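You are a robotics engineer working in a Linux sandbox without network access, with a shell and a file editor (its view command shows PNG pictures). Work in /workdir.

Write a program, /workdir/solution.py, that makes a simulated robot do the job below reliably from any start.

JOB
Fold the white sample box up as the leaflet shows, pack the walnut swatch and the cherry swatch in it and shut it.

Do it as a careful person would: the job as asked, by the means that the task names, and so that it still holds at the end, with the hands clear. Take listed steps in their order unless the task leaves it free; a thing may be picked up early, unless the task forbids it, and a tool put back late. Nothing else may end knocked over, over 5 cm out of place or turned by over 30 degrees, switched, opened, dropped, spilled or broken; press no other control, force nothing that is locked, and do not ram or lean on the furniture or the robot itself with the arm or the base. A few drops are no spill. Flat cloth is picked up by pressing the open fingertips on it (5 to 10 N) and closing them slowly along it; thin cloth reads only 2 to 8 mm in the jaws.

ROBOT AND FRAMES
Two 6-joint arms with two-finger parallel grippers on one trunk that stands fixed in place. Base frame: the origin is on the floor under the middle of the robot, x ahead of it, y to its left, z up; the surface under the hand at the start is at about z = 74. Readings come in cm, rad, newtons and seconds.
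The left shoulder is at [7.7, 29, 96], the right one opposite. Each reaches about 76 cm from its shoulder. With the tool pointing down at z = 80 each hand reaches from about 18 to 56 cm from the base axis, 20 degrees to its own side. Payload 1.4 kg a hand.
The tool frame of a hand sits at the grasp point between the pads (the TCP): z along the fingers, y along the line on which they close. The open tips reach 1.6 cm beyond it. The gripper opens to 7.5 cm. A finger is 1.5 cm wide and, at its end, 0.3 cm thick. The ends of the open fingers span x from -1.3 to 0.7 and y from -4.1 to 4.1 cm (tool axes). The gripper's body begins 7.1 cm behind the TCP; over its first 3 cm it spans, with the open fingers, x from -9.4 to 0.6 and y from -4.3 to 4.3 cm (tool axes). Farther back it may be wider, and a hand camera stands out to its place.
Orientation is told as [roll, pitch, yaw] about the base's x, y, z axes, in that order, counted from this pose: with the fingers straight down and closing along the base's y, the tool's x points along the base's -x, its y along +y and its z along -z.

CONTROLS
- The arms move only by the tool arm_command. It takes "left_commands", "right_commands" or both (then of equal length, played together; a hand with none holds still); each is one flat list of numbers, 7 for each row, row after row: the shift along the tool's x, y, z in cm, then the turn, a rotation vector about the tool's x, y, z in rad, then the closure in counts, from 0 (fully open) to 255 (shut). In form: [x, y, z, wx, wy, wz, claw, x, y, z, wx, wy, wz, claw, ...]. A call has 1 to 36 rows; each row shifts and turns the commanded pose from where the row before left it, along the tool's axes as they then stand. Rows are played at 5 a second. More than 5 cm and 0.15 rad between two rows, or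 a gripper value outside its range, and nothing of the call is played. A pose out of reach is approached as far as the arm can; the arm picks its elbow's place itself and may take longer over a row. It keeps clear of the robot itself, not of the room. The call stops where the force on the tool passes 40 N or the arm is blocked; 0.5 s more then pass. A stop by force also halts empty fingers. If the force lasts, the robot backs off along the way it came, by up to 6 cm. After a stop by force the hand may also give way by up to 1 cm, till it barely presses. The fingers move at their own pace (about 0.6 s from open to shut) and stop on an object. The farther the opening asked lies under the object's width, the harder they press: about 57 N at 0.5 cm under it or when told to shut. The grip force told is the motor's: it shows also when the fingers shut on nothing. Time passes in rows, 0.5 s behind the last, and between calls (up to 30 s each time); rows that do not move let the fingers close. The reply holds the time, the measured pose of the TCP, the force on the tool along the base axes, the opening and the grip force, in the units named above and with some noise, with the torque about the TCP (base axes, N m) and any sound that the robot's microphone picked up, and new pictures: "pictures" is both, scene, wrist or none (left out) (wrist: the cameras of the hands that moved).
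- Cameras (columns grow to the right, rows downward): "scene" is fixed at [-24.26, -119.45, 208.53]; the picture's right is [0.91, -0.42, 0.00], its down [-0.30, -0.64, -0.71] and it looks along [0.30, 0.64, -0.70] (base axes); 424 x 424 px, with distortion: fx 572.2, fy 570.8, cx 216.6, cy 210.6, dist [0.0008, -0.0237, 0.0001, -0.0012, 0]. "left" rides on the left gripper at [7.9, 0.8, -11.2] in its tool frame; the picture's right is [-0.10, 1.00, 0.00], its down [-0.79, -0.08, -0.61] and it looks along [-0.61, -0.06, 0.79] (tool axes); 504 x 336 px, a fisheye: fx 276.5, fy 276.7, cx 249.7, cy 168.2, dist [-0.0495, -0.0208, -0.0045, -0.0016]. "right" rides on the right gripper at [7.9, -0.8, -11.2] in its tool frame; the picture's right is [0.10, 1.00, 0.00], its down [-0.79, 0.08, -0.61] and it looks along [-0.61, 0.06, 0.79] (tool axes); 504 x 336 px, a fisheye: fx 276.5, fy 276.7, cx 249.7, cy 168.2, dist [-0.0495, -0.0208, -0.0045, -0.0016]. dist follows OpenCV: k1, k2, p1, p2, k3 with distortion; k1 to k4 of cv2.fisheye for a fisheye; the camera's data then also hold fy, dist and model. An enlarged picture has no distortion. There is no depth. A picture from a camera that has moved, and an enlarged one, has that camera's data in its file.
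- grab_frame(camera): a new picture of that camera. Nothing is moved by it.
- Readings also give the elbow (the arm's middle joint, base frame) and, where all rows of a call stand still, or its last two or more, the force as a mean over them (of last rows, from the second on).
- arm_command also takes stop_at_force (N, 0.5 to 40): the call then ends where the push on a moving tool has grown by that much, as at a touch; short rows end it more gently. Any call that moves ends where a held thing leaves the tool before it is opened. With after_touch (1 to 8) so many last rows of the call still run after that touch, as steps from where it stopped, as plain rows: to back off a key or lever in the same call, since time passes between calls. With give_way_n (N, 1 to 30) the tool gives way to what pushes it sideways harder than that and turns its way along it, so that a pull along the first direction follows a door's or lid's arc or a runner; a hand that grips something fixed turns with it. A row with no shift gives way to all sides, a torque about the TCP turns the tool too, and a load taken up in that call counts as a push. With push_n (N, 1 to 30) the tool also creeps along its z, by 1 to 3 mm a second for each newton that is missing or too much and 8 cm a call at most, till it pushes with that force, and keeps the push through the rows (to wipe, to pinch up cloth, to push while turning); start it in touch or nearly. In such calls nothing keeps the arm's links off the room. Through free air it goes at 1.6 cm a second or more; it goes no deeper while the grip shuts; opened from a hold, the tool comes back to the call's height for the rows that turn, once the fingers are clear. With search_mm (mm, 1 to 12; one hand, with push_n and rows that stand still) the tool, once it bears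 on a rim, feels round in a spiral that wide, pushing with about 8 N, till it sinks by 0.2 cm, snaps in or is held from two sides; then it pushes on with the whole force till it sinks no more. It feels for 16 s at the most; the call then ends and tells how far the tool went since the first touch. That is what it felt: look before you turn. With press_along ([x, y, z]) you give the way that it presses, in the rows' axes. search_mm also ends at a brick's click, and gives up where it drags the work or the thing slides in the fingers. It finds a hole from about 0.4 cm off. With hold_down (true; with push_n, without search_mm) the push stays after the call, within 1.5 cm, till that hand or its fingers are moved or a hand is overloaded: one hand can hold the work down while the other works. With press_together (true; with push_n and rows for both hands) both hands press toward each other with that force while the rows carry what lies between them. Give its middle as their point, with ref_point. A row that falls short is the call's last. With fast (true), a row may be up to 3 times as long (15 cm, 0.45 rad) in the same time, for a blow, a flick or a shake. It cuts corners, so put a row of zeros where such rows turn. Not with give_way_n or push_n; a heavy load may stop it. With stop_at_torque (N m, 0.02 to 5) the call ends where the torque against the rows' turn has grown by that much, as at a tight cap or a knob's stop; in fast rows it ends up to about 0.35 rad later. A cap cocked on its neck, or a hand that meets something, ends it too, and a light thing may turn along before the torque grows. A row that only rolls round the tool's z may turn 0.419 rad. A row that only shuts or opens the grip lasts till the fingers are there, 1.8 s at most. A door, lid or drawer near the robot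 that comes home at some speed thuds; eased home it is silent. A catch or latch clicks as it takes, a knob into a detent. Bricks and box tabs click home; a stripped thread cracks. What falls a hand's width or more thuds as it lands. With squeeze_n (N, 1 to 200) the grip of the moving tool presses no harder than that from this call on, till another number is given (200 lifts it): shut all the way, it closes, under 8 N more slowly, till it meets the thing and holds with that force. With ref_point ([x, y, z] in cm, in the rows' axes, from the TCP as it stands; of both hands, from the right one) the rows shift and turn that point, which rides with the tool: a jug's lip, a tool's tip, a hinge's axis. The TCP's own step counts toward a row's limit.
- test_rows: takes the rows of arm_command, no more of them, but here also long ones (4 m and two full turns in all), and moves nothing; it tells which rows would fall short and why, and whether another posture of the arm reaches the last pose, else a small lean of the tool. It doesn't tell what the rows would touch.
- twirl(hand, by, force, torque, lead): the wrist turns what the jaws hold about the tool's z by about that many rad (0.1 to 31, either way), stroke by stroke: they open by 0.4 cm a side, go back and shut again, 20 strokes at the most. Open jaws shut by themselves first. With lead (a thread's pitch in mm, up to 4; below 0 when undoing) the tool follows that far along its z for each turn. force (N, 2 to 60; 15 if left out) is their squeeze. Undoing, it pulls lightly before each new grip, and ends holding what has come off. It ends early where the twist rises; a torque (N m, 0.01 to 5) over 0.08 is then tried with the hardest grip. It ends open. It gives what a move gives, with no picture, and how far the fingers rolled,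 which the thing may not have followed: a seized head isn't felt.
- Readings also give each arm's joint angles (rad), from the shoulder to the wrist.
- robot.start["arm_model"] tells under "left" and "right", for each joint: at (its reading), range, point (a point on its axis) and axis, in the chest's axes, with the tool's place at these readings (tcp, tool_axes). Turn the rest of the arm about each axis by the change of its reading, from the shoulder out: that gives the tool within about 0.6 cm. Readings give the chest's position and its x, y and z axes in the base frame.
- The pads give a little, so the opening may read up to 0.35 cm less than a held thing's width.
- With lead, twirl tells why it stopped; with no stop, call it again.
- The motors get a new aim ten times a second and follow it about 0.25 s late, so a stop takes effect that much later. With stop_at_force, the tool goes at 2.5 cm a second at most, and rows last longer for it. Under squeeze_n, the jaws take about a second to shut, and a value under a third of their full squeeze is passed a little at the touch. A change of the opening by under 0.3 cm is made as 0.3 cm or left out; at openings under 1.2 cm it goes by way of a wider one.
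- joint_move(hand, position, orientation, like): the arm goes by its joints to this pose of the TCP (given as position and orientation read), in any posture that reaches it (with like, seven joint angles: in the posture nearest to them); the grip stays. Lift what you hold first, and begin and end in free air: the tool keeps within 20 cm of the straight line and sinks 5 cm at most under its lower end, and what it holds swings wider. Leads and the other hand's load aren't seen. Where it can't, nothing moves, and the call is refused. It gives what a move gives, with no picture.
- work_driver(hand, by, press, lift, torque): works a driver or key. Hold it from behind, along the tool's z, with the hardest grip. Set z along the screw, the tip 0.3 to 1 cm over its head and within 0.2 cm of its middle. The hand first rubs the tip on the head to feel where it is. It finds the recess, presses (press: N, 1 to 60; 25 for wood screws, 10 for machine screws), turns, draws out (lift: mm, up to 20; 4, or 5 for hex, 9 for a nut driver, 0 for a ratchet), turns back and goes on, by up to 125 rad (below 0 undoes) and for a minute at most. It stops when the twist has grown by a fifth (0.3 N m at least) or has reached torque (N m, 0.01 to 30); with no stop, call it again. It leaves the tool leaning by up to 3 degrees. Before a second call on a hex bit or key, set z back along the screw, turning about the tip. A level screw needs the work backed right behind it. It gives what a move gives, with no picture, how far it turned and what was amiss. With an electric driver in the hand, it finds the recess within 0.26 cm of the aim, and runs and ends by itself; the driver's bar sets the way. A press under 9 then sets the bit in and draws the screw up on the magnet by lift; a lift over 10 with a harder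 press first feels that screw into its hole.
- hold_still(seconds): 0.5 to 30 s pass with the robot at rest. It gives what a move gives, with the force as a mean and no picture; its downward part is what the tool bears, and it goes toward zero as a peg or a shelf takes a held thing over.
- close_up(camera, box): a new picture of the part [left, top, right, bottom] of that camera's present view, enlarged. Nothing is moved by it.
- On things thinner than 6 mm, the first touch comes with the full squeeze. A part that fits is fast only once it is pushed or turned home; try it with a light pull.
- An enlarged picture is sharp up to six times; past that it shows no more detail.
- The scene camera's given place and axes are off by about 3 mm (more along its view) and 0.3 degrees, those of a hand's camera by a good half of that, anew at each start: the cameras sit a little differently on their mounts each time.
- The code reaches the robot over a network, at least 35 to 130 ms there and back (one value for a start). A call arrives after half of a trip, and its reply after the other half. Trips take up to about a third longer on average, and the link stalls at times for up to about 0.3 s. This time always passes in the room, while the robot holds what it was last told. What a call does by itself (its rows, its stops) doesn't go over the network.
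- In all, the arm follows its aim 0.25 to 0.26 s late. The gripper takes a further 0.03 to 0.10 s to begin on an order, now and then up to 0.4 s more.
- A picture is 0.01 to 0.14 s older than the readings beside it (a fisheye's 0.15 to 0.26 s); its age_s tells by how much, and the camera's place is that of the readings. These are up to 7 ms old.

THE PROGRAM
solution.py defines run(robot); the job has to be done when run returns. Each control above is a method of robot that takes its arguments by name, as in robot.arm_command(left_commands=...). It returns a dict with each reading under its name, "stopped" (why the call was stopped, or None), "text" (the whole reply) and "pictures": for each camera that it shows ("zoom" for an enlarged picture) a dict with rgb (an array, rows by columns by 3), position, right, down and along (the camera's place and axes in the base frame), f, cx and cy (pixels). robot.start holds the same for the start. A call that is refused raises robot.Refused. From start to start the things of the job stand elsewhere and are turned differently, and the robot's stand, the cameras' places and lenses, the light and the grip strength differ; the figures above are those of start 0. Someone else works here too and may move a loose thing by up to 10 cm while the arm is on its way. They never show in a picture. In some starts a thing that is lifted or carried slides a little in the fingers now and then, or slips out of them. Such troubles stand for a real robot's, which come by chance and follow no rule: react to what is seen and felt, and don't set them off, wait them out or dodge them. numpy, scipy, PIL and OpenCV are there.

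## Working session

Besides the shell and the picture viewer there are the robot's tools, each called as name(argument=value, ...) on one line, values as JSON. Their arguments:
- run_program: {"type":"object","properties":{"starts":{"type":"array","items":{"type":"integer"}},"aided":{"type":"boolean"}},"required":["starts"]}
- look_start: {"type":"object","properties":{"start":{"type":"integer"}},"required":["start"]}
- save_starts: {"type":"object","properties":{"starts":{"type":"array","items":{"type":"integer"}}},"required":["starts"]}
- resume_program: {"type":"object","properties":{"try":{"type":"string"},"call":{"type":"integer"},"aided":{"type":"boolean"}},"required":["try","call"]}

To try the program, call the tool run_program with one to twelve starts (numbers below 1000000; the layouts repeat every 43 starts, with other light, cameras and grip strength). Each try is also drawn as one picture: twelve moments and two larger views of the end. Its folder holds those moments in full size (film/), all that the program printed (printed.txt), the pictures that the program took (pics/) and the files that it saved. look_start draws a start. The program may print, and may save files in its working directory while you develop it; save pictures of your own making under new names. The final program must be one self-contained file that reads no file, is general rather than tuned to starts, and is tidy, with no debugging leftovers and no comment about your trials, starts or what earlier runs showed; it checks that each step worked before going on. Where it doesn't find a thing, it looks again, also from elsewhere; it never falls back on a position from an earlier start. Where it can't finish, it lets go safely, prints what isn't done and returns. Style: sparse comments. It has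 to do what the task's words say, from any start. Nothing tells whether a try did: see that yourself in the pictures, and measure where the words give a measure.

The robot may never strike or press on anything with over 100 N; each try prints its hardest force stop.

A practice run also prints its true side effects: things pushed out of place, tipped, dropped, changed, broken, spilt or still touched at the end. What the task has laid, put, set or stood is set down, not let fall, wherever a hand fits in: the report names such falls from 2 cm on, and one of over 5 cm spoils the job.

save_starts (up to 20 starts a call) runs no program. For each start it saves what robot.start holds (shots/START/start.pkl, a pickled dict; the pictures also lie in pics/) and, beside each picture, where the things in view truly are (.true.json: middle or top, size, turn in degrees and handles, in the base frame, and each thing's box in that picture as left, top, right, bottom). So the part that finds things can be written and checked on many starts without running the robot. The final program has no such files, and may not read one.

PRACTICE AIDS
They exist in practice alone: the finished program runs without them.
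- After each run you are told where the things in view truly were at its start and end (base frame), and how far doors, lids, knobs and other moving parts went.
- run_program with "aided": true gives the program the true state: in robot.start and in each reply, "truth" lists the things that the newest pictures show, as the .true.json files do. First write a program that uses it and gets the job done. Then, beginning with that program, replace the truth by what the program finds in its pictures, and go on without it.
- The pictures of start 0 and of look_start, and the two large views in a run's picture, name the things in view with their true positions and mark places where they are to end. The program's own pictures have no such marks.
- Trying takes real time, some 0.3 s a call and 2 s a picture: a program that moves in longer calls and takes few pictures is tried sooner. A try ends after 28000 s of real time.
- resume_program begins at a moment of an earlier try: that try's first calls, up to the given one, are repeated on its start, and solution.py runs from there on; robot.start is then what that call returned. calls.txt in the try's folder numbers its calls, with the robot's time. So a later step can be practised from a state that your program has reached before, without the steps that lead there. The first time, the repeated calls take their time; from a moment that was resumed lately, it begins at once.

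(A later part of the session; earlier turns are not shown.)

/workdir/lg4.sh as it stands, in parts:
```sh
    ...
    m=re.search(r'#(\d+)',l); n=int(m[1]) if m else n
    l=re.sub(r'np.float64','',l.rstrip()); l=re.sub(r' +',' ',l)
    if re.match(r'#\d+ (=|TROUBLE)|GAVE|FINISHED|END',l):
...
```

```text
truly, at the end (base frame, cm): white sample box middle [43.5, -7.2, 74.1], turned 17.0 degrees; walnut swatch middle [46.8, -5.5, 75.1], turned -73.0 degrees; white sample box inside top [43.5, -7.0, 74.3], turned 17.0 degrees; cherry swatch middle [39.3, -7.3, 75.1], turned -71.0 degrees; white sample box left front ear middle [39.3, -16.6, 76.5], turned to 89.6 degrees (shut 90.0, open 0.0); white sample box wall top middle [45.8, -14.7, 78.8], turned to 92.8 degrees (shut 90.0, open 0.0); white sample box front wall middle [45.8, -15.0, 76.5], turned to 89.4 degrees (shut 90.0, open 0.0); white sample box inner wall middle [45.6, -14.4, 76.5], turned to 86.3 degrees (shut 90.0, open 0.0); white sample box left side middle [34.3, -10.0, 76.5], turned to 90.1 degrees (shut 90.0, open 0.0); white sample box lid flap middle [45.5, -13.9, 76.3], turned to 84.7 degrees (shut 90.0, open 0.0); white sample box left lid wing middle [34.5, -9.4, 76.7], turned to 89.6 degrees (shut 90.0, open 0.0); leaflet middle [63.6, 23.7, 87.3], turned -91.0 degrees; white sample box right front ear middle [52.2, -12.8, 76.5], turned to 89.6 degrees (shut 90.0, open 0.0); white sample box lid middle [43.3, -6.5, 78.5], turned to 94.9 degrees (shut 90.0, open 0.0); white sample box left back ear middle [34.6, -1.7, 76.5], turned to 89.4 degrees (shut 90.0, open 0.0)
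truly, parts that move: white sample box left side turns from 90 (shut) to 0 (open) degrees: 0 at the start, 0 to 155.1 on the way, 90.1 at the end; white sample box front wall turns from 90 (shut) to 0 (open) degrees: -0 at the start, -0.3 to 91 on the way, 89.4 at the end; white sample box left front ear turns from 90 (shut) to 0 (open) degrees: -0 at the start, -50.6 to 172 on the way, 89.6 at the end; white sample box wall top turns from 90 (shut) to 0 (open) degrees: -0 at the start, -0.1 to 97.9 on the way, 92.8 at the end; white sample box left back ear turns from 90 (shut) to 0 (open) degrees: 0 at the start, -60.2 to 172 on the way, 89.4 at the end; white sample box back wall turns from 90 (shut) to 0 (open) degrees: -0 at the start, -1.5 to 90.5 on the way, 87.5 at the end; white sample box inner wall turns from 90 (shut) to 0 (open) degrees: 0 at the start, 0 to 109.4 on the way, 86.3 at the end; white sample box right side turns from 90 (shut) to 0 (open) degrees: 0 at the start, 0 to 154.6 on the way, 89.8 at the end
finished

start 46: the program ran to its end; ended at 1174 s after 737 calls; force stops 1, the hardest at 40 N; side effects: none; picture: runs/076_start46/film.png
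truly, at the start (base frame, cm): white sample box middle [51.2, 5.1, 74.1], turned 7.0 degrees; walnut swatch middle [36.1, -19.3, 74.8], turned -137.0 degrees; white sample box inside top [51.2, 5.3, 74.3], turned 7.0 degrees; cherry swatch middle [49.6, -21.4, 74.8], turned -44.0 degrees; white sample box left front ear middle [40.6, -7.0, 74.1], turned to -0.0 degrees (shut 90.0, open 0.0); white sample box inner wall middle [53.2, -10.6, 74.1], turned to 0.0 degrees (shut 90.0, open 0.0); white sample box wall top middle [52.8, -8.0, 74.1], turned to -0.0 degrees (shut 90.0, open 0.0); white sample box front wall middle [52.5, -5.3, 74.1], turned to -0.0 degrees (shut 90.0, open 0.0); white sample box left side middle [39.3, 3.6, 74.1], turned to 0.0 degrees (shut 90.0, open 0.0); white sample box lid flap middle [47.5, 35.0, 74.1], turned to 0.0 degrees (shut 90.0, open 0.0); white sample box left lid wing middle [37.7, 24.4, 74.1], turned to 0.0 degrees (shut 90.0, open 0.0); white sample box lid middle [48.7, 25.5, 74.1], turned to 0.0 degrees (shut 90.0, open 0.0); white sample box left back ear middle [38.0, 14.0, 74.1], turned to 0.0 degrees (shut 90.0, open 0.0); white sample box right front ear middle [64.4, -4.1, 74.1], turned to -0.0 degrees (shut 90.0, open 0.0); white sample box back wall middle [49.9, 15.6, 74.1], turned to -0.0 degrees (shut 90.0, open 0.0); white sample box right side middle [63.1, 6.6, 74.1], turned to 0.0 degrees (shut 90.0, open 0.0)
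truly, at the end (base frame, cm): white sample box middle [41.0, -6.3, 74.1], turned 13.0 degrees; walnut swatch middle [44.2, -4.5, 75.1], turned -76.0 degrees; white sample box inside top [41.0, -6.1, 74.3], turned 13.0 degrees; cherry swatch middle [36.7, -6.2, 75.1], turned -76.0 degrees; white sample box left front ear middle [36.2, -15.5, 76.5], turned to 89.6 degrees (shut 90.0, open 0.0); white sample box wall top middle [42.8, -14.0, 78.8], turned to 93.8 degrees (shut 90.0, open 0.0); white sample box front wall middle [42.9, -14.3, 76.5], turned to 89.4 degrees (shut 90.0, open 0.0); white sample box inner wall middle [42.7, -13.6, 76.5], turned to 85.3 degrees (shut 90.0, open 0.0); white sample box lid flap middle [42.6, -13.1, 76.3], turned to 84.7 degrees (shut 90.0, open 0.0); white sample box left side middle [31.6, -8.5, 76.5], turned to 89.7 degrees (shut 90.0, open 0.0); white sample box left lid wing middle [32.0, -7.9, 76.7], turned to 92.1 degrees (shut 90.0, open 0.0); white sample box right front ear middle [49.4, -12.4, 76.5], turned to 89.6 degrees (shut 90.0, open 0.0); white sample box lid middle [40.9, -5.6, 78.5], turned to 94.9 degrees (shut 90.0, open 0.0); white sample box left back ear middle [32.4, -0.2, 76.5], turned to 89.4 degrees (shut 90.0, open 0.0); white sample box back wall middle [39.2, 1.7, 76.5], turned to 87.5 degrees (shut 90.0, open 0.0)
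truly, parts that move: white sample box left front ear turns from 90 (shut) to 0 (open) degrees: -0 at the start, -71.1 to 172 on the way, 89.6 at the end; white sample box inner wall turns from 90 (shut) to 0 (open) degrees: 0 at the start, 0 to 109.3 on the way, 85.3 at the end; white sample box wall top turns from 90 (shut) to 0 (open) degrees: -0 at the start, -0.8 to 97.7 on the way, 93.8 at the end; white sample box front wall turns from 90 (shut) to 0 (open) degrees: -0 at the start, -0.5 to 91 on the way, 89.4 at the end; white sample box left side turns from 90 (shut) to 0 (open) degrees: 0 at the start, 0 to 158.7 on the way, 89.7 at the end; white sample box lid flap turns from 90 (shut) to 0 (open) degrees: 0 at the start, 0 to 113.5 on the way, 84.7 at the end; white sample box left lid wing turns from 90 (shut) to 0 (open) degrees: 0 at the start, 0 to 172 on the way, 92.1 at the end; white sample box lid turns from 90 (shut) to 0 (open) degrees: 0 at the start, -2 to 94.9 on the way, 94.9 at the end
finished

start 73: the program ran to its end; ended at 1241 s after 723 calls; force stops 0; side effects: none; picture: runs/076_start73/film.png
truly, at the start (base frame, cm): white sample box middle [43.8, 14.3, 74.1], turned 28.0 degrees; walnut swatch middle [25.6, -6.0, 74.8], turned -90.0 degrees; white sample box inside top [43.7, 14.4, 74.3], turned 28.0 degrees; cherry swatch middle [56.0, -15.7, 74.8], turned -175.0 degrees; white sample box lid flap middle [29.4, 40.7, 74.1], turned to 0.0 degrees (shut 90.0, open 0.0); white sample box lid middle [34.0, 32.3, 74.1], turned to 0.0 degrees (shut 90.0, open 0.0); white sample box left lid wing middle [24.2, 27.4, 74.1], turned to 0.0 degrees (shut 90.0, open 0.0); white sample box right lid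 wing middle [43.5, 37.8, 74.1], turned to 0.0 degrees (shut 90.0, open 0.0); white sample box back wall middle [38.8, 23.5, 74.1], turned to -0.0 degrees (shut 90.0, open 0.0); white sample box left back ear middle [28.2, 17.8, 74.1], turned to 0.0 degrees (shut 90.0, open 0.0); white sample box right back ear middle [49.3, 29.2, 74.1], turned to 0.0 degrees (shut 90.0, open 0.0)
truly, at the end (base frame, cm): white sample box middle [41.8, -14.9, 74.1], turned 3.0 degrees; walnut swatch middle [45.4, -13.6, 75.1], turned -85.0 degrees; white sample box inside top [41.8, -14.7, 74.3], turned 3.0 degrees; cherry swatch middle [37.8, -14.5, 75.1], turned 97.0 degrees; white sample box left front ear middle [35.5, -23.1, 76.5], turned to 89.6 degrees (shut 90.0, open 0.0); white sample box wall top middle [42.2, -22.7, 78.9], turned to 85.5 degrees (shut 90.0, open 0.0); white sample box front wall middle [42.2, -23.1, 76.5], turned to 89.4 degrees (shut 90.0, open 0.0); white sample box inner wall middle [42.2, -22.4, 76.6], turned to 93.6 degrees (shut 90.0, open 0.0); white sample box lid flap middle [42.2, -21.9, 76.3], turned to 84.7 degrees (shut 90.0, open 0.0); white sample box left side middle [32.2, -15.4, 76.5], turned to 89.8 degrees (shut 90.0, open 0.0); white sample box left lid wing middle [32.6, -14.9, 76.7], turned to 89.4 degrees (shut 90.0, open 0.0); white sample box right front ear middle [49.0, -22.4, 76.5], turned to 89.6 degrees (shut 90.0, open 0.0); white sample box lid middle [41.8, -14.2, 78.5], turned to 95.0 degrees (shut 90.0, open 0.0); white sample box left back ear middle [34.4, -7.4, 76.5], turned to 89.4 degrees (shut 90.0, open 0.0); white sample box right lid wing middle [50.9, -14.0, 76.7], turned to 92.5 degrees (shut 90.0, open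 0.0); white sample box right side middle [51.5, -14.4, 76.5], turned to 89.7 degrees (shut 90.0, open 0.0)
truly, parts that move: white sample box lid flap turns from 90 (shut) to 0 (open) degrees: 0 at the start, 0 to 107.7 on the way, 84.7 at the end; white sample box lid turns from 90 (shut) to 0 (open) degrees: 0 at the start, -2.2 to 95 on the way, 95 at the end; white sample box left lid wing turns from 90 (shut) to 0 (open) degrees: 0 at the start, 0 to 172 on the way, 89.4 at the end; white sample box right lid wing turns from 90 (shut) to 0 (open) degrees: 0 at the start, 0 to 172 on the way, 92.5 at the end; white sample box back wall turns from 90 (shut) to 0 (open) degrees: -0 at the start, -1.5 to 90.5 on the way, 87.5 at the end; white sample box left back ear turns from 90 (shut) to 0 (open) degrees: 0 at the start, -60.1 to 172 on the way, 89.4 at the end; white sample box right back ear turns from 90 (shut) to 0 (open) degrees: 0 at the start, -78.9 to 172 on the way, 89.4 at the end; white sample box left front ear turns from 90 (shut) to 0 (open) degrees: -0 at the start, -50.8 to 172 on the way, 89.6 at the end
finished

start 43: the program ran to its end; ended at 74 s after 32 calls; force stops 0; side effects: none; picture: runs/076_start43/film.png
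truly, at the start (base frame, cm): white sample box middle [34.1, 13.0, 74.1], turned -25.0 degrees; walnut swatch middle [20.2, -18.3, 74.8], turned 130.0 degrees; white sample box inside top [34.1, 13.1, 74.3], turned -25.0 degrees; cherry swatch middle [42.5, -18.0, 74.8], turned 57.0 degrees; white sample box front wall middle [29.7, 3.4, 74.1], turned to -0.0 degrees (shut 90.0, open 0.0); white sample box left side middle [23.1, 18.0, 74.1], turned to 0.0 degrees (shut 90.0, open 0.0); white sample box wall top middle [28.6, 0.9, 74.1], turned to -0.0 degrees (shut 90.0, open 0.0); white sample box back wall middle [38.4, 22.6, 74.1], turned to -0.0 degrees (shut 90.0, open 0.0); white sample box left front ear middle [18.7, 8.2, 74.1], turned to -0.0 degrees (shut 90.0, open 0.0); white sample box inner wall middle [27.5, -1.5, 74.1], turned to 0.0 degrees (shut 90.0, open 0.0); white sample box right side middle [45.0, 8.0, 74.1], turned to 0.0 degrees (shut 90.0, open 0.0); white sample box left back ear middle [27.5, 27.5, 74.1], turned to 0.0 degrees (shut 90.0, open 0.0); white sample box right front ear middle [40.5, -1.8, 74.1], turned to -0.0 degrees (shut 90.0, open 0.0); white sample box right back ear middle [49.3, 17.5, 74.1], turned to 0.0 degrees (shut 90.0, open 0.0); white sample box lid middle [42.6, 31.6, 74.1], turned to 0.0 degrees (shut 90.0, open 0.0); white sample box left lid wing middle [32.7, 36.5, 74.1], turned to 0.0 degrees (shut 90.0, open 0.0)
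truly, at the end (base frame, cm): white sample box middle [34.1, 13.0, 74.1], turned -25.0 degrees; walnut swatch middle [20.2, -18.3, 74.8], turned 130.0 degrees; white sample box inside top [34.1, 13.1, 74.3], turned -25.0 degrees; cherry swatch middle [42.5, -18.0, 74.8], turned 57.0 degrees; white sample box left lid wing middle [32.7, 36.5, 74.1], turned to 0.0 degrees (shut 90.0, open 0.0); white sample box left back ear middle [27.5, 27.5, 74.1], turned to 0.0 degrees (shut 90.0, open 0.0); white sample box lid middle [42.6, 31.6, 74.1], turned to 0.0 degrees (shut 90.0, open 0.0); white sample box lid flap middle [46.5, 40.3, 74.1], turned to 0.0 degrees (shut 90.0, open 0.0); white sample box back wall middle [38.4, 22.6, 74.1], turned to -0.0 degrees (shut 90.0, open 0.0); white sample box left side middle [23.1, 18.0, 74.1], turned to 0.0 degrees (shut 90.0, open 0.0); white sample box right lid wing middle [52.7, 27.4, 74.1], turned to 0.0 degrees (shut 90.0, open 0.0); white sample box right back ear middle [49.3, 17.5, 74.1], turned to 0.0 degrees (shut 90.0, open 0.0); white sample box left front ear middle [18.7, 8.2, 74.1], turned to -0.0 degrees (shut 90.0, open 0.0); white sample box right side middle [45.0, 8.0, 74.1], turned to 0.0 degrees (shut 90.0, open 0.0); white sample box front wall middle [29.7, 3.4, 74.1], turned to -0.0 degrees (shut 90.0, open 0.0); leaflet middle [67.6, 22.8, 87.3], turned -84.0 degrees
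truly, parts that move: white sample box front wall turns from 90 (shut) to 0 (open) degrees: -0 at the start, -0 to -0 on the way, -0 at the end; white sample box left side turns from 90 (shut) to 0 (open) degrees: 0 at the start, 0 to 0 on the way, 0 at the end; white sample box wall top turns from 90 (shut) to 0 (open) degrees: -0 at the start, -0 to -0 on the way, -0 at the end; white sample box back wall turns from 90 (shut) to 0 (open) degrees: -0 at the start, -0 to -0 on the way, -0 at the end; white sample box left front ear turns from 90 (shut) to 0 (open) degrees: -0 at the start, -0 to -0 on the way, -0 at the end; white sample box inner wall turns from 90 (shut) to 0 (open) degrees: 0 at the start, 0 to 0 on the way, 0 at the end; white sample box right side turns from 90 (shut) to 0 (open) degrees: 0 at the start, 0 to 0 on the way, 0 at the end; white sample box left back ear turns from 90 (shut) to 0 (open) degrees: 0 at the start, 0 to 0 on the way, 0 at the end
gave up in survey a swatch was not found

start 48: the program ran to its end; ended at 1301 s after 818 calls; force stops 0; side effects: none; picture: runs/076_start48/film.png
truly, at the start (base frame, cm): white sample box middle [35.5, 24.1, 74.1], turned 38.0 degrees; walnut swatch middle [24.6, -10.4, 74.8], turned 90.0 degrees; white sample box inside top [35.4, 24.2, 74.3], turned 38.0 degrees; cherry swatch middle [38.0, -14.0, 74.8], turned -125.0 degrees; white sample box back wall middle [29.1, 32.4, 74.1], turned to -0.0 degrees (shut 90.0, open 0.0); white sample box left back ear middle [19.6, 25.1, 74.1], turned to 0.0 degrees (shut 90.0, open 0.0); white sample box left side middle [26.0, 16.7, 74.1], turned to 0.0 degrees (shut 90.0, open 0.0); white sample box lid middle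 [23.0, 40.3, 74.1], turned to -0.0 degrees (shut 90.0, open 0.0); white sample box front wall middle [41.9, 15.7, 74.1], turned to -0.0 degrees (shut 90.0, open 0.0); white sample box right back ear middle [38.6, 39.7, 74.1], turned to 0.0 degrees (shut 90.0, open 0.0); white sample box right side middle [45.0, 31.4, 74.1], turned to 0.0 degrees (shut 90.0, open 0.0); white sample box left lid wing middle [14.1, 33.9, 74.1], turned to 0.0 degrees (shut 90.0, open 0.0); white sample box left front ear middle [32.5, 8.2, 74.1], turned to -0.0 degrees (shut 90.0, open 0.0); white sample box wall top middle [43.5, 13.6, 74.1], turned to -0.0 degrees (shut 90.0, open 0.0); white sample box right lid wing middle [31.5, 47.3, 74.1], turned to 0.0 degrees (shut 90.0, open 0.0); white sample box inner wall middle [45.2, 11.5, 74.1], turned to 0.0 degrees (shut 90.0, open 0.0)
truly, at the end (base frame, cm): white sample box middle [43.2, -7.5, 74.1], turned 16.0 degrees; walnut swatch middle [46.1, -5.4, 75.1], turned 107.0 degrees; white sample box inside top [43.2, -7.3, 74.3], turned 16.0 degrees; cherry swatch middle [38.9, -7.6, 75.1], turned 108.0 degrees; white sample box left front ear middle [38.9, -16.9, 76.5], turned to 89.6 degrees (shut 90.0, open 0.0); white sample box wall top middle [45.4, -15.1, 78.9], turned to 89.4 degrees (shut 90.0, open 0.0); white sample box front wall middle [45.5, -15.4, 76.5], turned to 89.4 degrees (shut 90.0, open 0.0); white sample box left side middle [33.9, -10.1, 76.5], turned to 89.7 degrees (shut 90.0, open 0.0); white sample box inner wall middle [45.3, -14.7, 76.5], turned to 89.8 degrees (shut 90.0, open 0.0); white sample box lid flap middle [45.1, -14.3, 76.3], turned to 84.7 degrees (shut 90.0, open 0.0); white sample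 box left lid wing middle [34.2, -9.5, 76.7], turned to 89.4 degrees (shut 90.0, open 0.0); leaflet middle [66.6, 23.2, 87.3], turned -90.0 degrees; white sample box right front ear middle [51.8, -13.2, 76.5], turned to 89.6 degrees (shut 90.0, open 0.0); white sample box lid middle [43.0, -6.8, 78.5], turned to 94.9 degrees (shut 90.0, open 0.0); white sample box left back ear middle [34.4, -1.8, 76.5], turned to 89.4 degrees (shut 90.0, open 0.0); white sample box back wall middle [41.0, 0.5, 76.5], turned to 87.5 degrees (shut 90.0, open 0.0)
truly, parts that move: white sample box back wall turns from 90 (shut) to 0 (open) degrees: -0 at the start, -1.3 to 90.5 on the way, 87.5 at the end; white sample box left back ear turns from 90 (shut) to 0 (open) degrees: 0 at the start, -53.7 to 172 on the way, 89.4 at the end; white sample box left side turns from 90 (shut) to 0 (open) degrees: 0 at the start, 0 to 153.2 on the way, 89.7 at the end; white sample box lid turns from 90 (shut) to 0 (open) degrees: -0 at the start, -3.4 to 94.9 on the way, 94.9 at the end; white sample box front wall turns from 90 (shut) to 0 (open) degrees: -0 at the start, -0.4 to 90.6 on the way, 89.4 at the end; white sample box right back ear turns from 90 (shut) to 0 (open) degrees: 0 at the start, -77.1 to 172 on the way, 89.4 at the end; white sample box right side turns from 90 (shut) to 0 (open) degrees: 0 at the start, 0 to 160.9 on the way, 89.7 at the end; white sample box left lid wing turns from 90 (shut) to 0 (open) degrees: 0 at the start, 0 to 172 on the way, 89.4 at the end
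finished

start 57: the program ran to its end; ended at 1347 s after 791 calls; force stops 0; side effects: none; picture: runs/076_start57/film.png
truly, at the start (base frame, cm): white sample box middle [26.1, 15.4, 74.1], turned 25.0 degrees; walnut swatch middle [21.5, -15.7, 74.8], turned 142.0 degrees; white sample box inside top [26.1, 15.5, 74.3], turned 25.0 degrees; cherry swatch middle [37.2, -13.2, 74.8], turned -109.0 degrees; white sample box front wall middle [30.6, 5.8, 74.1], turned to -0.0 degrees (shut 90.0, open 0.0); white sample box right side middle [37.0, 20.5, 74.1], turned to 0.0 degrees (shut 90.0, open 0.0); white sample box wall top middle [31.7, 3.4, 74.1], turned to -0.0 degrees (shut 90.0, open 0.0); white sample box right front ear middle [41.5, 10.7, 74.1], turned to -0.0 degrees (shut 90.0, open 0.0); white sample box inner wall middle [32.8, 1.0, 74.1], turned to -0.0 degrees (shut 90.0, open 0.0); white sample box back wall middle [21.7, 24.9, 74.1], turned to -0.0 degrees (shut 90.0, open 0.0); white sample box left side middle [15.2, 10.3, 74.1], turned to 0.0 degrees (shut 90.0, open 0.0); white sample box left front ear middle [19.8, 0.6, 74.1], turned to -0.0 degrees (shut 90.0, open 0.0); white sample box right back ear middle [32.6, 29.9, 74.1], turned to 0.0 degrees (shut 90.0, open 0.0); white sample box lid middle [17.5, 34.0, 74.1], turned to -0.0 degrees (shut 90.0, open 0.0); white sample box right lid wing middle [27.3, 38.9, 74.1], turned to 0.0 degrees (shut 90.0, open 0.0); leaflet middle [58.2, 34.6, 87.3], turned -78.0 degrees
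truly, at the end (base frame, cm): white sample box middle [44.4, -7.5, 74.1], turned 16.0 degrees; walnut swatch middle [40.3, -7.7, 75.1], turned -74.0 degrees; white sample box inside top [44.3, -7.4, 74.3], turned 16.0 degrees; cherry swatch middle [48.0, -5.9, 75.1], turned 108.0 degrees; leaflet middle [58.2, 34.6, 87.3], turned -78.0 degrees; white sample box left front ear middle [40.0, -16.9, 76.5], turned to 89.6 degrees (shut 90.0, open 0.0); white sample box wall top middle [46.5, -15.1, 78.8], turned to 94.1 degrees (shut 90.0, open 0.0); white sample box front wall middle [46.6, -15.4, 76.5], turned to 89.4 degrees (shut 90.0, open 0.0); white sample box left side middle [35.1, -10.2, 76.5], turned to 89.9 degrees (shut 90.0, open 0.0); white sample box inner wall middle [46.4, -14.7, 76.5], turned to 85.0 degrees (shut 90.0, open 0.0); white sample box left lid wing middle [35.5, -9.6, 76.7], turned to 91.8 degrees (shut 90.0, open 0.0); white sample box lid flap middle [46.3, -14.3, 76.3], turned to 84.6 degrees (shut 90.0, open 0.0); white sample box lid middle [44.2, -6.9, 78.5], turned to 95.0 degrees (shut 90.0, open 0.0); white sample box right front ear middle [53.0, -13.2, 76.5], turned to 89.6 degrees (shut 90.0, open 0.0); white sample box left back ear middle [35.5, -1.9, 76.5], turned to 89.4 degrees (shut 90.0, open 0.0)
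truly, parts that move: white sample box front wall turns from 90 (shut) to 0 (open) degrees: -0 at the start, -0.4 to 90.8 on the way, 89.4 at the end; white sample box right side turns from 90 (shut) to 0 (open) degrees: 0 at the start, 0 to 161 on the way, 89.7 at the end; white sample box wall top turns from 90 (shut) to 0 (open) degrees: -0 at the start, -1 to 97.1 on the way, 94.1 at the end; white sample box right front ear turns from 90 (shut) to 0 (open) degrees: -0 at the start, -78.2 to 172 on the way, 89.6 at the end; white sample box inner wall turns from 90 (shut) to 0 (open) degrees: -0 at the start, -0 to 109 on the way, 85 at the end; white sample box back wall turns from 90 (shut) to 0 (open) degrees: -0 at the start, -1.2 to 90.5 on the way, 87.5 at the end; white sample box left side turns from 90 (shut) to 0 (open) degrees: 0 at the start, 0 to 155.1 on the way, 89.9 at the end; white sample box left front ear turns from 90 (shut) to 0 (open) degrees: -0 at the start, -50.9 to 172 on the way, 89.6 at the end
finished

start 62: the program ran to its end; ended at 1321 s after 845 calls; force stops 0; side effects: none; picture: runs/076_start62/film.png
truly, at the start (base frame, cm): white sample box middle [29.9, 6.6, 74.1], turned -17.0 degrees; walnut swatch middle [27.5, -27.6, 74.8], turned -122.0 degrees; white sample box inside top [30.0, 6.8, 74.3], turned -17.0 degrees; cherry swatch middle [41.2, -18.2, 74.8], turned -37.0 degrees; white sample box right front ear middle [38.2, -7.2, 74.1], turned to -0.0 degrees (shut 90.0, open 0.0); white sample box inner wall middle [25.2, -8.5, 74.1], turned to 0.0 degrees (shut 90.0, open 0.0); white sample box wall top middle [26.0, -6.0, 74.1], turned to -0.0 degrees (shut 90.0, open 0.0);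 white sample box front wall middle [26.8, -3.4, 74.1], turned to -0.0 degrees (shut 90.0, open 0.0); white sample box left side middle [18.4, 10.2, 74.1], turned to 0.0 degrees (shut 90.0, open 0.0); white sample box back wall middle [33.0, 16.7, 74.1], turned to -0.0 degrees (shut 90.0, open 0.0); white sample box left front ear middle [15.3, -0.1, 74.1], turned to -0.0 degrees (shut 90.0, open 0.0); white sample box right side middle [41.4, 3.1, 74.1], turned to 0.0 degrees (shut 90.0, open 0.0); white sample box left back ear middle [21.6, 20.2, 74.1], turned to 0.0 degrees (shut 90.0, open 0.0); white sample box right back ear middle [44.5, 13.1, 74.1], turned to 0.0 degrees (shut 90.0, open 0.0); white sample box lid middle [36.0, 26.2, 74.1], turned to 0.0 degrees (shut 90.0, open 0.0); white sample box left lid wing middle [25.6, 29.8, 74.1], turned to 0.0 degrees (shut 90.0, open 0.0)
truly, at the end (base frame, cm): white sample box middle [44.3, -7.4, 74.1], turned 16.0 degrees; walnut swatch middle [47.6, -6.4, 75.1], turned 106.0 degrees; white sample box inside top [44.3, -7.2, 74.3], turned 16.0 degrees; cherry swatch middle [40.2, -8.1, 75.1], turned -74.0 degrees; white sample box left front ear middle [40.0, -16.8, 76.5], turned to 89.6 degrees (shut 90.0, open 0.0); white sample box wall top middle [46.5, -14.9, 78.8], turned to 93.3 degrees (shut 90.0, open 0.0); white sample box front wall middle [46.6, -15.2, 76.5], turned to 89.4 degrees (shut 90.0, open 0.0); white sample box left side middle [35.0, -10.1, 76.5], turned to 89.8 degrees (shut 90.0, open 0.0); white sample box inner wall middle [46.4, -14.5, 76.5], turned to 85.8 degrees (shut 90.0, open 0.0); white sample box lid flap middle [46.3, -14.1, 76.3], turned to 84.7 degrees (shut 90.0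, open 0.0); white sample box left lid wing middle [35.3, -9.5, 76.7], turned to 89.4 degrees (shut 90.0, open 0.0); white sample box right front ear middle [53.0, -13.0, 76.5], turned to 89.6 degrees (shut 90.0, open 0.0); white sample box lid middle [44.1, -6.7, 78.5], turned to 94.9 degrees (shut 90.0, open 0.0); white sample box left back ear middle [35.4, -1.8, 76.5], turned to 89.4 degrees (shut 90.0, open 0.0); leaflet middle [65.4, 16.3, 87.3], turned -87.0 degrees
truly, parts that move: white sample box right front ear turns from 90 (shut) to 0 (open) degrees: -0 at the start, -49 to 172 on the way, 89.6 at the end; white sample box inner wall turns from 90 (shut) to 0 (open) degrees: 0 at the start, 0 to 109.3 on the way, 85.8 at the end; white sample box wall top turns from 90 (shut) to 0 (open) degrees: -0 at the start, -0.3 to 97.9 on the way, 93.3 at the end; white sample box front wall turns from 90 (shut) to 0 (open) degrees: -0 at the start, -0.2 to 91.4 on the way, 89.4 at the end; white sample box left side turns from 90 (shut) to 0 (open) degrees: 0 at the start, 0 to 155.2 on the way, 89.8 at the end; white sample box back wall turns from 90 (shut) to 0 (open) degrees: -0 at the start, -1.8 to 90.5 on the way, 87.5 at the end; white sample box left front ear turns from 90 (shut) to 0 (open) degrees: -0 at the start, -51.6 to 172 on the way, 89.6 at the end; white sample box right side turns from 90 (shut) to 0 (open) degrees: 0 at the start, 0 to 153.2 on the way, 89.7 at the end
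finished
```

```bash
cd /workdir
sed 's/np.float64//g' runs/076_start43/log.txt | cut -c1-200 | head -50; sh lg4.sh 076_start81 0 9999 | cut -c1-150 | head -110
```

```text
== survey (real 0 s, cpu 0 s)
survey [ 33.87  12.75 -24.63] err(-0.2 -0.2 0)  z 74.12 leaflet [58.   21.58  5.34] 0.76 table [ 15. -45.] [81. 75.] [array([ 0.1, -0.7,  0.8, -0.4,  0.3,  0.9]), array([ 0.4,  0. , -0.2,  0.3,  0.6, 
   true walnut swatch [20.2, -18.3, 74.8] 130.0
   true cherry swatch [42.5, -18.0, 74.8] 57.0
  #2 spot [ 42.44 -18.19  55.44] 0.97 ('che', [42.5, -18.0, 74.8], 57.0, 0)
   note [ 42.44 -18.19  55.44] shade 0.42
  #2 spot [ 21.4  -18.12 -69.3 ] 0.22 ('wal', [20.2, -18.3, 74.8], 130.0, 0)
  #7 spot [ 22.23 -21.83  80.86] 0.23 ('wal', [20.2, -18.3, 74.8], 130.0, 0)
  #4 spot [ 67.92 -44.96 -46.78] 0.14 ('che', [42.5, -18.0, 74.8], 57.0, 0)
  #10 spot [ 72.65 -16.25 -35.81] 0.08 ('che', [42.5, -18.0, 74.8], 57.0, 0)
  #13 look r 221/6 err(-0.2 -0.2 1) 
  #13 spot [ 53.73 -44.96 -41.29] 0.20 ('che', [42.5, -18.0, 74.8], 57.0, 0)
  #15 look r 122/35 err(-0.2 -0.2 1) 
  #15 spot [ 20.33 -18.02 125.33] 0.40 ('wal', [20.2, -18.3, 74.8], 130.0, 0)
  #17 look r 285/16 err(-0.2 -0.2 1) 
  #17 spot [ 73.29 -15.25 -65.55] 0.06 ('che', [42.5, -18.0, 74.8], 57.0, 0)
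  #19 look r 86/3 err(-0.2 -0.2 1) 
  #19 spot [ 21.77 -23.56 -77.1 ] 0.18 ('wal', [20.2, -18.3, 74.8], 130.0, 0)
  #21 look r 294/18 err(-0.2 -0.3 0) 
  #21 spot [52.25 12.08 66.13] 0.26 ('che', [42.5, -18.0, 74.8], 57.0, 0)
  #24 look l 275/16 err(-0.2 -0.3 0) 
  #24 spot [ 33.46 -45.33  29.45] 0.09 ('che', [42.5, -18.0, 74.8], 57.0, 0)
  #27 look r 167/3 err(-0.2 -0.3 0) 
  #27 spot [ 46.46 -19.15 -62.66] 0.22 ('che', [42.5, -18.0, 74.8], 57.0, 0)
  #29 look r 198/20 err(-0.2 -0.4 0) 
  #29 spot [ 47.96 -44.58  41.29] 0.14 ('che', [42.5, -18.0, 74.8], 57.0, 0)
GAVE UP in survey Trouble('a swatch was not found') t=70  (34.1, 13.0, 74.1, -25.0, 0)
END t=74  (34.1, 13.0, 74.1, -25.0, 0)
#10 =  (28 12 -16)
#10 CARRY [ 23.44 -9.23 -24.55] shade 0.17 -> [ 50 -37 0]
#25 =  (28 12 -16)
#25 CARRY [ 37.58 -14.19 -29.74] shade 0.43 -> [ 50 -37 0]
 #38 look r 0/0 UNSOUND
#38 =  (28 12 -16)
#38 MOVE [ 27.76 11.75 -16.78] -> [29. 10. -0.]
#64 =  (29 10 -1)
#64 PINCH_UP inner: left ('inner', 1.2, -1, -14) 1.50
 !! #72 stopped in row 1 (left hand): the force on the tool passed its limit at 40 N 
#72 TROUBLE an arm was stopped  (29 10 -2)
#80 =  (29 10 -2)
#80 PINCH_UP inner: left ('inner', 1.2, -1, -14) 1.50
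#91 = inner=12 (29 10 -2)
#91 MOVE [28.66 9.32 -2.51] -> [ 27. 10. -15.]
#103 =  (28 10 -12)
#103 PINCH_UP far side: right (-5.5, -1, 0) 1.50
#117 = FS=8 (28 10 -12)
#117 CARRY_OVER far side: right (180, -5.5, -1, 14, (12, 32)) 1.15
#151 = FS=19 (28 10 -12)
#151 CARRY_OVER far side: right (180, -5.5, -1, 14, (12, 32)) 0.65
#183 = FS=87 FFE=-38 FBE=-38 (28 10 -12)
#183 MOVE [ 27.36 9.68 -13.09] -> [32. 6. 37.5]
#213 = FS=83 (32 6 35)
#213 PINCH_UP near side: left (-5.5, -1, -14) 0.65
#226 = NS=14 (32 6 35)
#226 CARRY_OVER near side: right (180, -5.5, -1, -28, (12, 12)) 0.51
#271 = NS=87 NFE=-11 NBE=-15 (32 6 36)
#271 MOVE [32.04 5.65 34.9 ] -> [31. 6. 0.]
#311 =  (32 6 4)
#311 TURN_EAR far back ear: left (-1, 26) 1.50
#338 = FS=87 FBE=90 (32 6 4)
#338 TURN_EAR far front ear: right (-1, 26) 1.50
#365 = FFE=86 (32 6 4)
#365 MOVE [31.06 5.72 2.93] -> [37. 6. 15.]
#392 =  (37 6 13)
#392 TURN_EAR near front ear: right (-1, 26) 1.50
#419 = NFE=86 (37 6 13)
#419 MOVE [36.24 5.93 12.58] -> [37.12 26. -1.21]
#444 MOVE [37.02 25.43 1.76] -> [ 38. 26. -15.]
#471 =  (38 26 -11)
#471 TURN_EAR near back ear: left (1, 24) 1.10
#498 = NBE=86 (38 26 -10)
#510 MOVE [ 38.08 25.57 -11.47] -> [35. 18. -0.]
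#537 =  (36 18 0)
#537 CARRY_OVER front wall: right (-2.2, -1, 0) 1.27
#564 = FFE=90 front=51 top=34 (36 18 0)
#564 ROLL_OVER front wall: right (2.2, -1, 14) 1.50
#591 = inner=99 NFE=90 front=90 top=80 (36 18 0)
#591 LOCK front wall: left (0, -1, 0) 1.50
 !! #597 heard: click, click
#611 = inner=88 top=92 (36 19 0)
#611 MOVE [35.84 18.25 -0.47] -> [35.84 18.25 7.27]
#636 MOVE [35.16 18.28 4.16] -> [35. -2. 15.]
#662 =  (36 -1 16)
#662 PINCH_UP tuck: left ('tuck', 5.5, 1, 0) 1.50
#673 = tuck=12 (36 -1 16)
#673 CARRY_OVER tuck: left ('tuck', 108, 5.5, 1, 0, (12, 32)) 1.15
#701 = tuck=52 (36 -1 16)
#701 PINCH_UP far wing: left (22.8, 1, -14) 1.50
#711 = FW=15 (36 -1 15)
#711 CARRY_OVER far wing: left (180, 22.8, -1, -14, (12, 32)) 0.75
#745 = FW=93 (36 -1 16)
#745 MOVE [35.17 -1.34 14.62] -> [ 32. -10. -15.]
#785 =  (33 -10 -13)
#785 PINCH_UP near wing: right (21, 1, 14) 0.23
#803 = NW=13 (33 -10 -13)
#803 CARRY_OVER near wing: left (180, 24.5, 1, 0, (12, 32)) 0.67
 !! #810 stopped in row 2 (left hand): the force on the tool passed its limit at 40 N 
#810 TROUBLE an arm was stopped  (33 -10 -12)
#823 =  (33 -10 -12)
#823 CARRY_OVER near wing: left (180, 24.5, 1, 0, (12, 32)) 0.64
 !! #847 stopped in row 1 (left hand): the force on the tool passed its limit at 49 N 
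 !! #849 stopped in row 5 (left hand): the force on the tool passed its limit at 51 N 
#849 TROUBLE an arm was stopped NW=55 (33 -10 -13)
#866 =  (33 -10 -14)
#866 CARRY_OVER near wing: left (180, 24.5, 1, 0, (12, 32)) 1.31
 !! #893 stopped in row 1 (left hand): the force on the tool passed its limit at 44 N 
 !! #895 stopped in row 2 (left hand): the force on the tool passed its limit at 43 N 
#895 TROUBLE an arm was stopped NW=168 (34 -10 -15)
#908 = NW=96 (34 -10 -16)
#919 MOVE [ 32.86 -10.26 -17.12] -> [33. -6. -0.]
#956 =  (34 -6 -1)
#956 LIFT back wall: left (-1, 0) 1.29
#976 = back=14 (34 -6 -1)
#976 SWING back wall: left (0, -90, 55, False) 1.15
#996 = back=33 (34 -6 -1)
#999 =  (34 -6 -1)
 #1001 look r 90/76 UNSOUND
#1001 =  (34 -6 -1)
#1001 CARRY [ 42.17 -27.77 -2.6 ] shade 0.14 -> [37.05 -5.08 88.7 ]
#1016 =  (34 -6 -1)
#1016 CARRY [ 49.62 -37. -2.6 ] shade 0.34 -> [29.22 -4.95 88.59]
 #1018 look r 31/2 UNSOUND
#1033 =  (34 -6 -1)
#1033 SHUT lid: left (0, -30, 55, True) 1.21
#1082 = tuck=85 back=88 lid=95 (34 -6 -1)
FINISHED  (34 -6 -1)
END  (34 -6 -1)
```

```bash
cd /workdir && cat src/35_find.py; ls runs/076_start43/pics | head -40
```

```text
# Finding things

SWATCH = np.array([11, 4.8, 1.7])
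LEAFLET = np.array([42, 29.7, 63.3])  # width, height and slope in degrees


def paler(inner, outer):
    step = inner - outer
    return np.minimum(step[..., 2] + 0.15, step[..., 2] - step[..., 0])


def redder_than(wood):
    red = np.array([2, -2, 0], np.float32)
    return lambda inner, outer: np.maximum(inner @ red - np.maximum(outer @ red, wood @ red), -0.03)


def search(views, rim, contrast, pose, reach, swing, finest=0.2, allowed=lambda places: True):
    """The pose (x, y, yaw) near a given one at which a thing's rim stands out best, and how much it does.

    rim(view, pose) gives points of the rim and their outward directions, about the thing's upright axis.
    """
    step, merit = np.clip(reach / 8, finest, 1.0), 0
    while step >= finest:
        ticks = step * np.arange(-np.ceil(reach / step), np.ceil(reach / step) + 1)
        grid = np.stack(np.meshgrid(pose[0] + ticks, pose[1] + ticks, [0]), -1).reshape(-1, 1, 3)
        rims = [(view, *(a[::1 + int(len(a) * step / 60)] for a in rim(view, pose))) for view in views]
        notch = deg(step / max(norm(points[:, :2], axis=1).max(initial=1) for _, points, _ in rims)) * 1.4
        yaws = pose[2] + notch * np.arange(-np.ceil(swing / notch), np.ceil(swing / notch) + 1)
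        total, count = np.zeros((2, len(yaws), len(grid)))
        for (i, yaw), (view, points, out) in product(enumerate(yaws), rims):
            if len(points):
                inner, outer = (view.colours(grid + (points + off * out) @ turn(Z, yaw).T)
                                for off in (-0.2 - 0.5 * step, 0.2 + step))
                value = np.clip(contrast(inner, outer) / 0.15, -1, 1)
                total[i] += np.nansum(value, 1)
                count[i] += np.where(np.isnan(value), 0.5, 1).sum(1)
        score = np.where(allowed(grid[:, 0]), total / (count + 1), -1)
        i, j = np.unravel_index(score.argmax(), score.shape)
        pose, merit = np.array([*grid[j, 0, :2], yaws[i]]), score[i, j]
        reach, swing, step = 1.5 * step, 1.5 * notch, step / 2.4
    return pose, merit


def oblong(length, width):
    rows = [(start + f * size * way, out) for start, way, size, out in
            zip(*borders(mirrored([(length / 2, -width / 2), (length / 2, width / 2)])))
            for f in (np.arange(int(size)) + 0.5) / int(size)]
    return np.pad(np.array(rows), ((0, 0), (0, 0), (0, 1))).swapaxes(0, 1)


def swatch_rim(floor, rough=False):
    """A block shows its lower border towards the eye and its upper border away from it."""
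    points, out = oblong(*SWATCH[:2])

    def rim(view, pose):
        eye = (view.eye - [*pose[:2], 0]) @ turn(Z, pose[2])
        return points + np.outer(floor + SWATCH[2] * np.where(rough, 0.5, dot(eye - points, out) < 0), Z), out
    return rim


def box_rim(shape):
    def rim(view, pose):
        R = turn(Z, pose[2])
        upright = Shape(np.eye(3), shape.t[0] * Z, shape.angles)
        idx, face, _ = upright.seen((view.eye - [*pose[:2], 0]) @ R, 0.02)
        return upright.edge(idx, face)[:2]
    return rim


def leaflet_rim(table):
    """The lower part of the leaflet, about the middle of its foot; it leans back along x."""
    points, out = oblong(*LEAFLET[1::-1])
    points = points + LEAFLET[1] / 2 * U
    low, R = points[:, 0] < 8, turn(V, -LEAFLET[2])
    return lambda view, pose: (points[low] @ R.T + table * Z, out[low] @ R.T)


def leaflet_block(pose, table, width=LEAFLET[0]):
    R = turn(Z, pose[2]) @ turn(V, -LEAFLET[2])
    return np.array([*pose[:2], table]) + R @ [LEAFLET[1] / 2, 0, -3], np.array([LEAFLET[1] / 2, width / 2, 3]), R


def table_outline(views, shape):
    """The convex hull of what has the colour of the table around the blank."""
    grid = np.stack(np.meshgrid(np.arange(5., 90), np.arange(-75., 76), [shape.t[0, 2]]), -1)[:, :, 0]
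    points, out, _ = shape.edge(np.flatnonzero(~EDGE_JOINED), 0)
    votes = np.zeros(grid.shape[:2])
    for view in views:
        card, beside = view.colours(points + np.multiply.outer([-2, 3], out))
        if np.isfinite(card + beside)[:, 0].sum() > 40:
            wood = np.nanmedian(beside, 0)
            red, green, blue = np.moveaxis(view.colours(grid) - wood, -1, 0)
            browner = (red - blue) / ((wood - np.nanmedian(card, 0)) @ [1, 0, -1])
            alike = (np.abs(browner - 0.2) < 0.65) & (np.abs(red - green) < 0.1) & (green > -0.7)
            votes += np.where(np.isnan(red), 0, alike - 0.6) / norm(grid - view.eye, axis=2) ** 3
    wood = votes > 0
    wood |= shape.gap(with_radii(grid[:, :, None], 0)) < 2
    _, parts = cv2.connectedComponents(cv2.morphologyEx(wood.astype(np.uint8), cv2.MORPH_OPEN, np.ones((7, 7))))
    middle = parts[np.unravel_index(norm(grid - shape.t[0], axis=2).argmin(), wood.shape)]
    return borders(cv2.convexHull(grid[parts == middle][:, :2].astype(np.float32))[:, 0])


def likeliest(misfit, guesses, random):
    """The angles within the range of some guesses that have the least misfit."""
    tried, limits, n = {}, (guesses.min(0) - 15, guesses.max(0) + 15), guesses.shape[1]

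    def cost(angles):
        if (key := tuple(np.clip(angles, *limits).round(1))) not in tried:
            tried[key] = misfit(key) + 0.3 * np.minimum(np.abs(guesses - key) / 30, 1).sum(1).min()
        return tried[key]

    def leaders(count):
        found = []
        for key in sorted(tried, key=tried.get):
            if len(found) < count and all(np.abs(np.subtract(key, other)).max() > 12 for other in found):
                found.append(key)
        return np.array(found)

    for angles in [*guesses, *random.uniform(*limits, (40 * n * n, n))]:
        cost(angles)
    ways = [*np.eye(n), *np.diff(np.eye(n), axis=0)]
    for count, step in ((6, 6), (4, 4), (3, 2)):
        for angles in leaders(count):
            for way in ways + ways[:n]:
                angles = min((angles + k * step * way for k in range(-3, 4)), key=cost).clip(*limits)
    return leaders(3)


000_left.json
000_left.png
000_right.json
000_right.png
000_scene.json
000_scene.png
002_zoom.json
002_zoom.png
004_zoom.json
004_zoom.png
008_zoom.json
008_zoom.png
012_zoom.json
012_zoom.png
016_zoom.json
016_zoom.png
019_zoom.json
019_zoom.png
021_zoom.json
021_zoom.png
024_zoom.json
024_zoom.png
026_zoom.json
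026_zoom.png
030_zoom.json
030_zoom.png
034_zoom.json
034_zoom.png
037_zoom.json
037_zoom.png
```

```bash
cd /workdir && cat src/30_see.py | head -75; python3 - <<'EOF'
import cv2, numpy as np
ims=[cv2.imread('/workdir/runs/076_start43/pics/%s.png'%n) for n in ('002_zoom','008_zoom','019_zoom','024_zoom')]
print([i.shape for i in ims])
ims=[cv2.resize(i,(560,404)) for i in ims]
cv2.imwrite('/workdir/view/a.png', np.vstack([np.hstack(ims[:2]),np.hstack(ims[2:])]))
EOF
```

```text
# Pictures

class View:
    """An undistorted picture with its camera; what the robot itself hides is blanked out."""

    def __init__(self, picture, balls):
        self.rgb, self.f = picture['rgb'], picture['f']
        self.centre = np.array([picture['cx'], picture['cy']])
        self.eye = np.array(picture['position'], float)
        self.M = np.array([picture['right'], picture['down'], picture['along']], float).T
        soft = cv2.GaussianBlur(self.rgb, (0, 0), 1.5).astype(np.float32)
        top, low = soft.max(2), soft.min(2)
        dark = ((top < 0.45 * np.percentile(top, 90)) & (top - low < 0.25 * top + 6)).astype(np.uint8)
        square = np.ones((7, 7), np.uint8)
        dark = cv2.morphologyEx(dark, cv2.MORPH_OPEN, square)
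        self.rays = unit(np.dstack([*(np.indices(top.shape)[::-1] - self.centre[:, None, None]), np.full(top.shape, self.f)]))
        for *middle, radius in balls:
            local = (middle - self.eye) @ self.M
            dark |= self.rays @ local > np.sqrt(max(local @ local - radius ** 2, 0))
        parts = cv2.connectedComponents(np.pad(cv2.dilate(dark, square), 1, constant_values=1))[1]
        self.log = cv2.GaussianBlur(np.log(self.rgb.astype(np.float32) + 8), (0, 0), 0.7)
        lines = cv2.morphologyEx(self.log[..., 1], cv2.MORPH_BLACKHAT, np.ones((5, 5)))
        self.log[parts[1:-1, 1:-1] == parts[0, 0]] = np.nan
        self.tone = self.log[..., 2] - self.log[..., 0] - 0.6 * lines  # high on card, low on wood and on cut edges

    def blank_out(self, middle, half, R):
        corners, depth = self.project(middle + (np.array(list(product((-1, 1), repeat=3))) * (half + 0.4)) @ R.T)
        if depth.min() > 2:
            for image in (self.log, self.tone):
                cv2.fillConvexPoly(image, cv2.convexHull(corners.astype(np.int32)), [np.nan] * 3)

    def colours(self, points):
        """Log colours at an array of points of two dimensions."""
        return sample(self.log, np.clip(self.project(points)[0], -9, 9999))

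    def project(self, points):
        local = (points - self.eye) @ self.M
        return self.f * local[..., :2] / np.maximum(local[..., 2:], 1e-3) + self.centre, local[..., 2]

    def slope(self, points, normals):
        """How far each point's image moves along its normal, per cm that the point moves."""
        local = (points - self.eye) @ self.M
        depth = np.maximum(local[:, 2:], 1e-3)
        return np.column_stack([normals, -np.sum(normals * local[:, :2] / depth, 1)]) @ self.M.T * self.f / depth

    def borders(self, shape):
        """Border samples that show in the picture: index, point, pixel and the normal towards the brown side."""
        idx, face, brown = shape.seen(self.eye, 0.7 / self.f)
        P, out, up = shape.edge(idx, face)
        uv, depth = self.project(P)
        normal = unit(self.project(P + 0.05 * cross(up, out))[0] - uv)[:, ::-1] * [1, -1]
        normal *= np.sign(dot(normal, self.project(P + 0.05 * brown)[0] - uv))[:, None]
        ok = (depth > 4) & (uv > 3).all(1) & (uv < np.array(self.rgb.shape[1::-1]) - 3).all(1)
        return idx[ok], P[ok], uv[ok], normal[ok]

    def edges(self, uv, normal, reach):
        """Offset and strength of the likeliest fall from light to dark along each normal."""
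        steps = np.arange(-np.ceil(reach.max()) - 1.5, np.ceil(reach.max()) + 1.6, 0.5)
        line = sample(self.tone, uv[:, None] + steps[None, :, None] * normal[:, None])
        fall = np.nan_to_num(line[:, :-4] - line[:, 4:])
        before, here, after, steps = fall[:, :-2], fall[:, 1:-1], fall[:, 2:], steps[3:-3]
        peak = (here >= before) & (here > after) & (before > 0) & (after > 0) & (np.abs(steps) <= reach[:, None])
        score = np.where(peak, np.minimum(here, 0.2) * np.exp(-0.5 * (steps / reach[:, None]) ** 2), 0)
        best = np.arange(len(uv)), score.argmax(1)
        bend = np.minimum(before[best] - 2 * here[best] + after[best], -1e-6)
        return steps[best[1]] + 0.25 * (before[best] - after[best]) / bend, score[best] / 0.2


def sample(image, uv):
    return cv2.remap(image, np.asarray(uv, np.float32), None, cv2.INTER_LINEAR, borderValue=[np.nan] * 4)


class Tracker:
    """Kalman filter over the box's place, its creases, and each arm's joint offsets and camera mount."""
    SHIFT, TURN, FOLD = slice(0, 3), slice(3, 6), slice(6, 6 + len(NAMES))
[(504, 504, 3), (504, 504, 3), (504, 504, 3), (504, 504, 3)]
```

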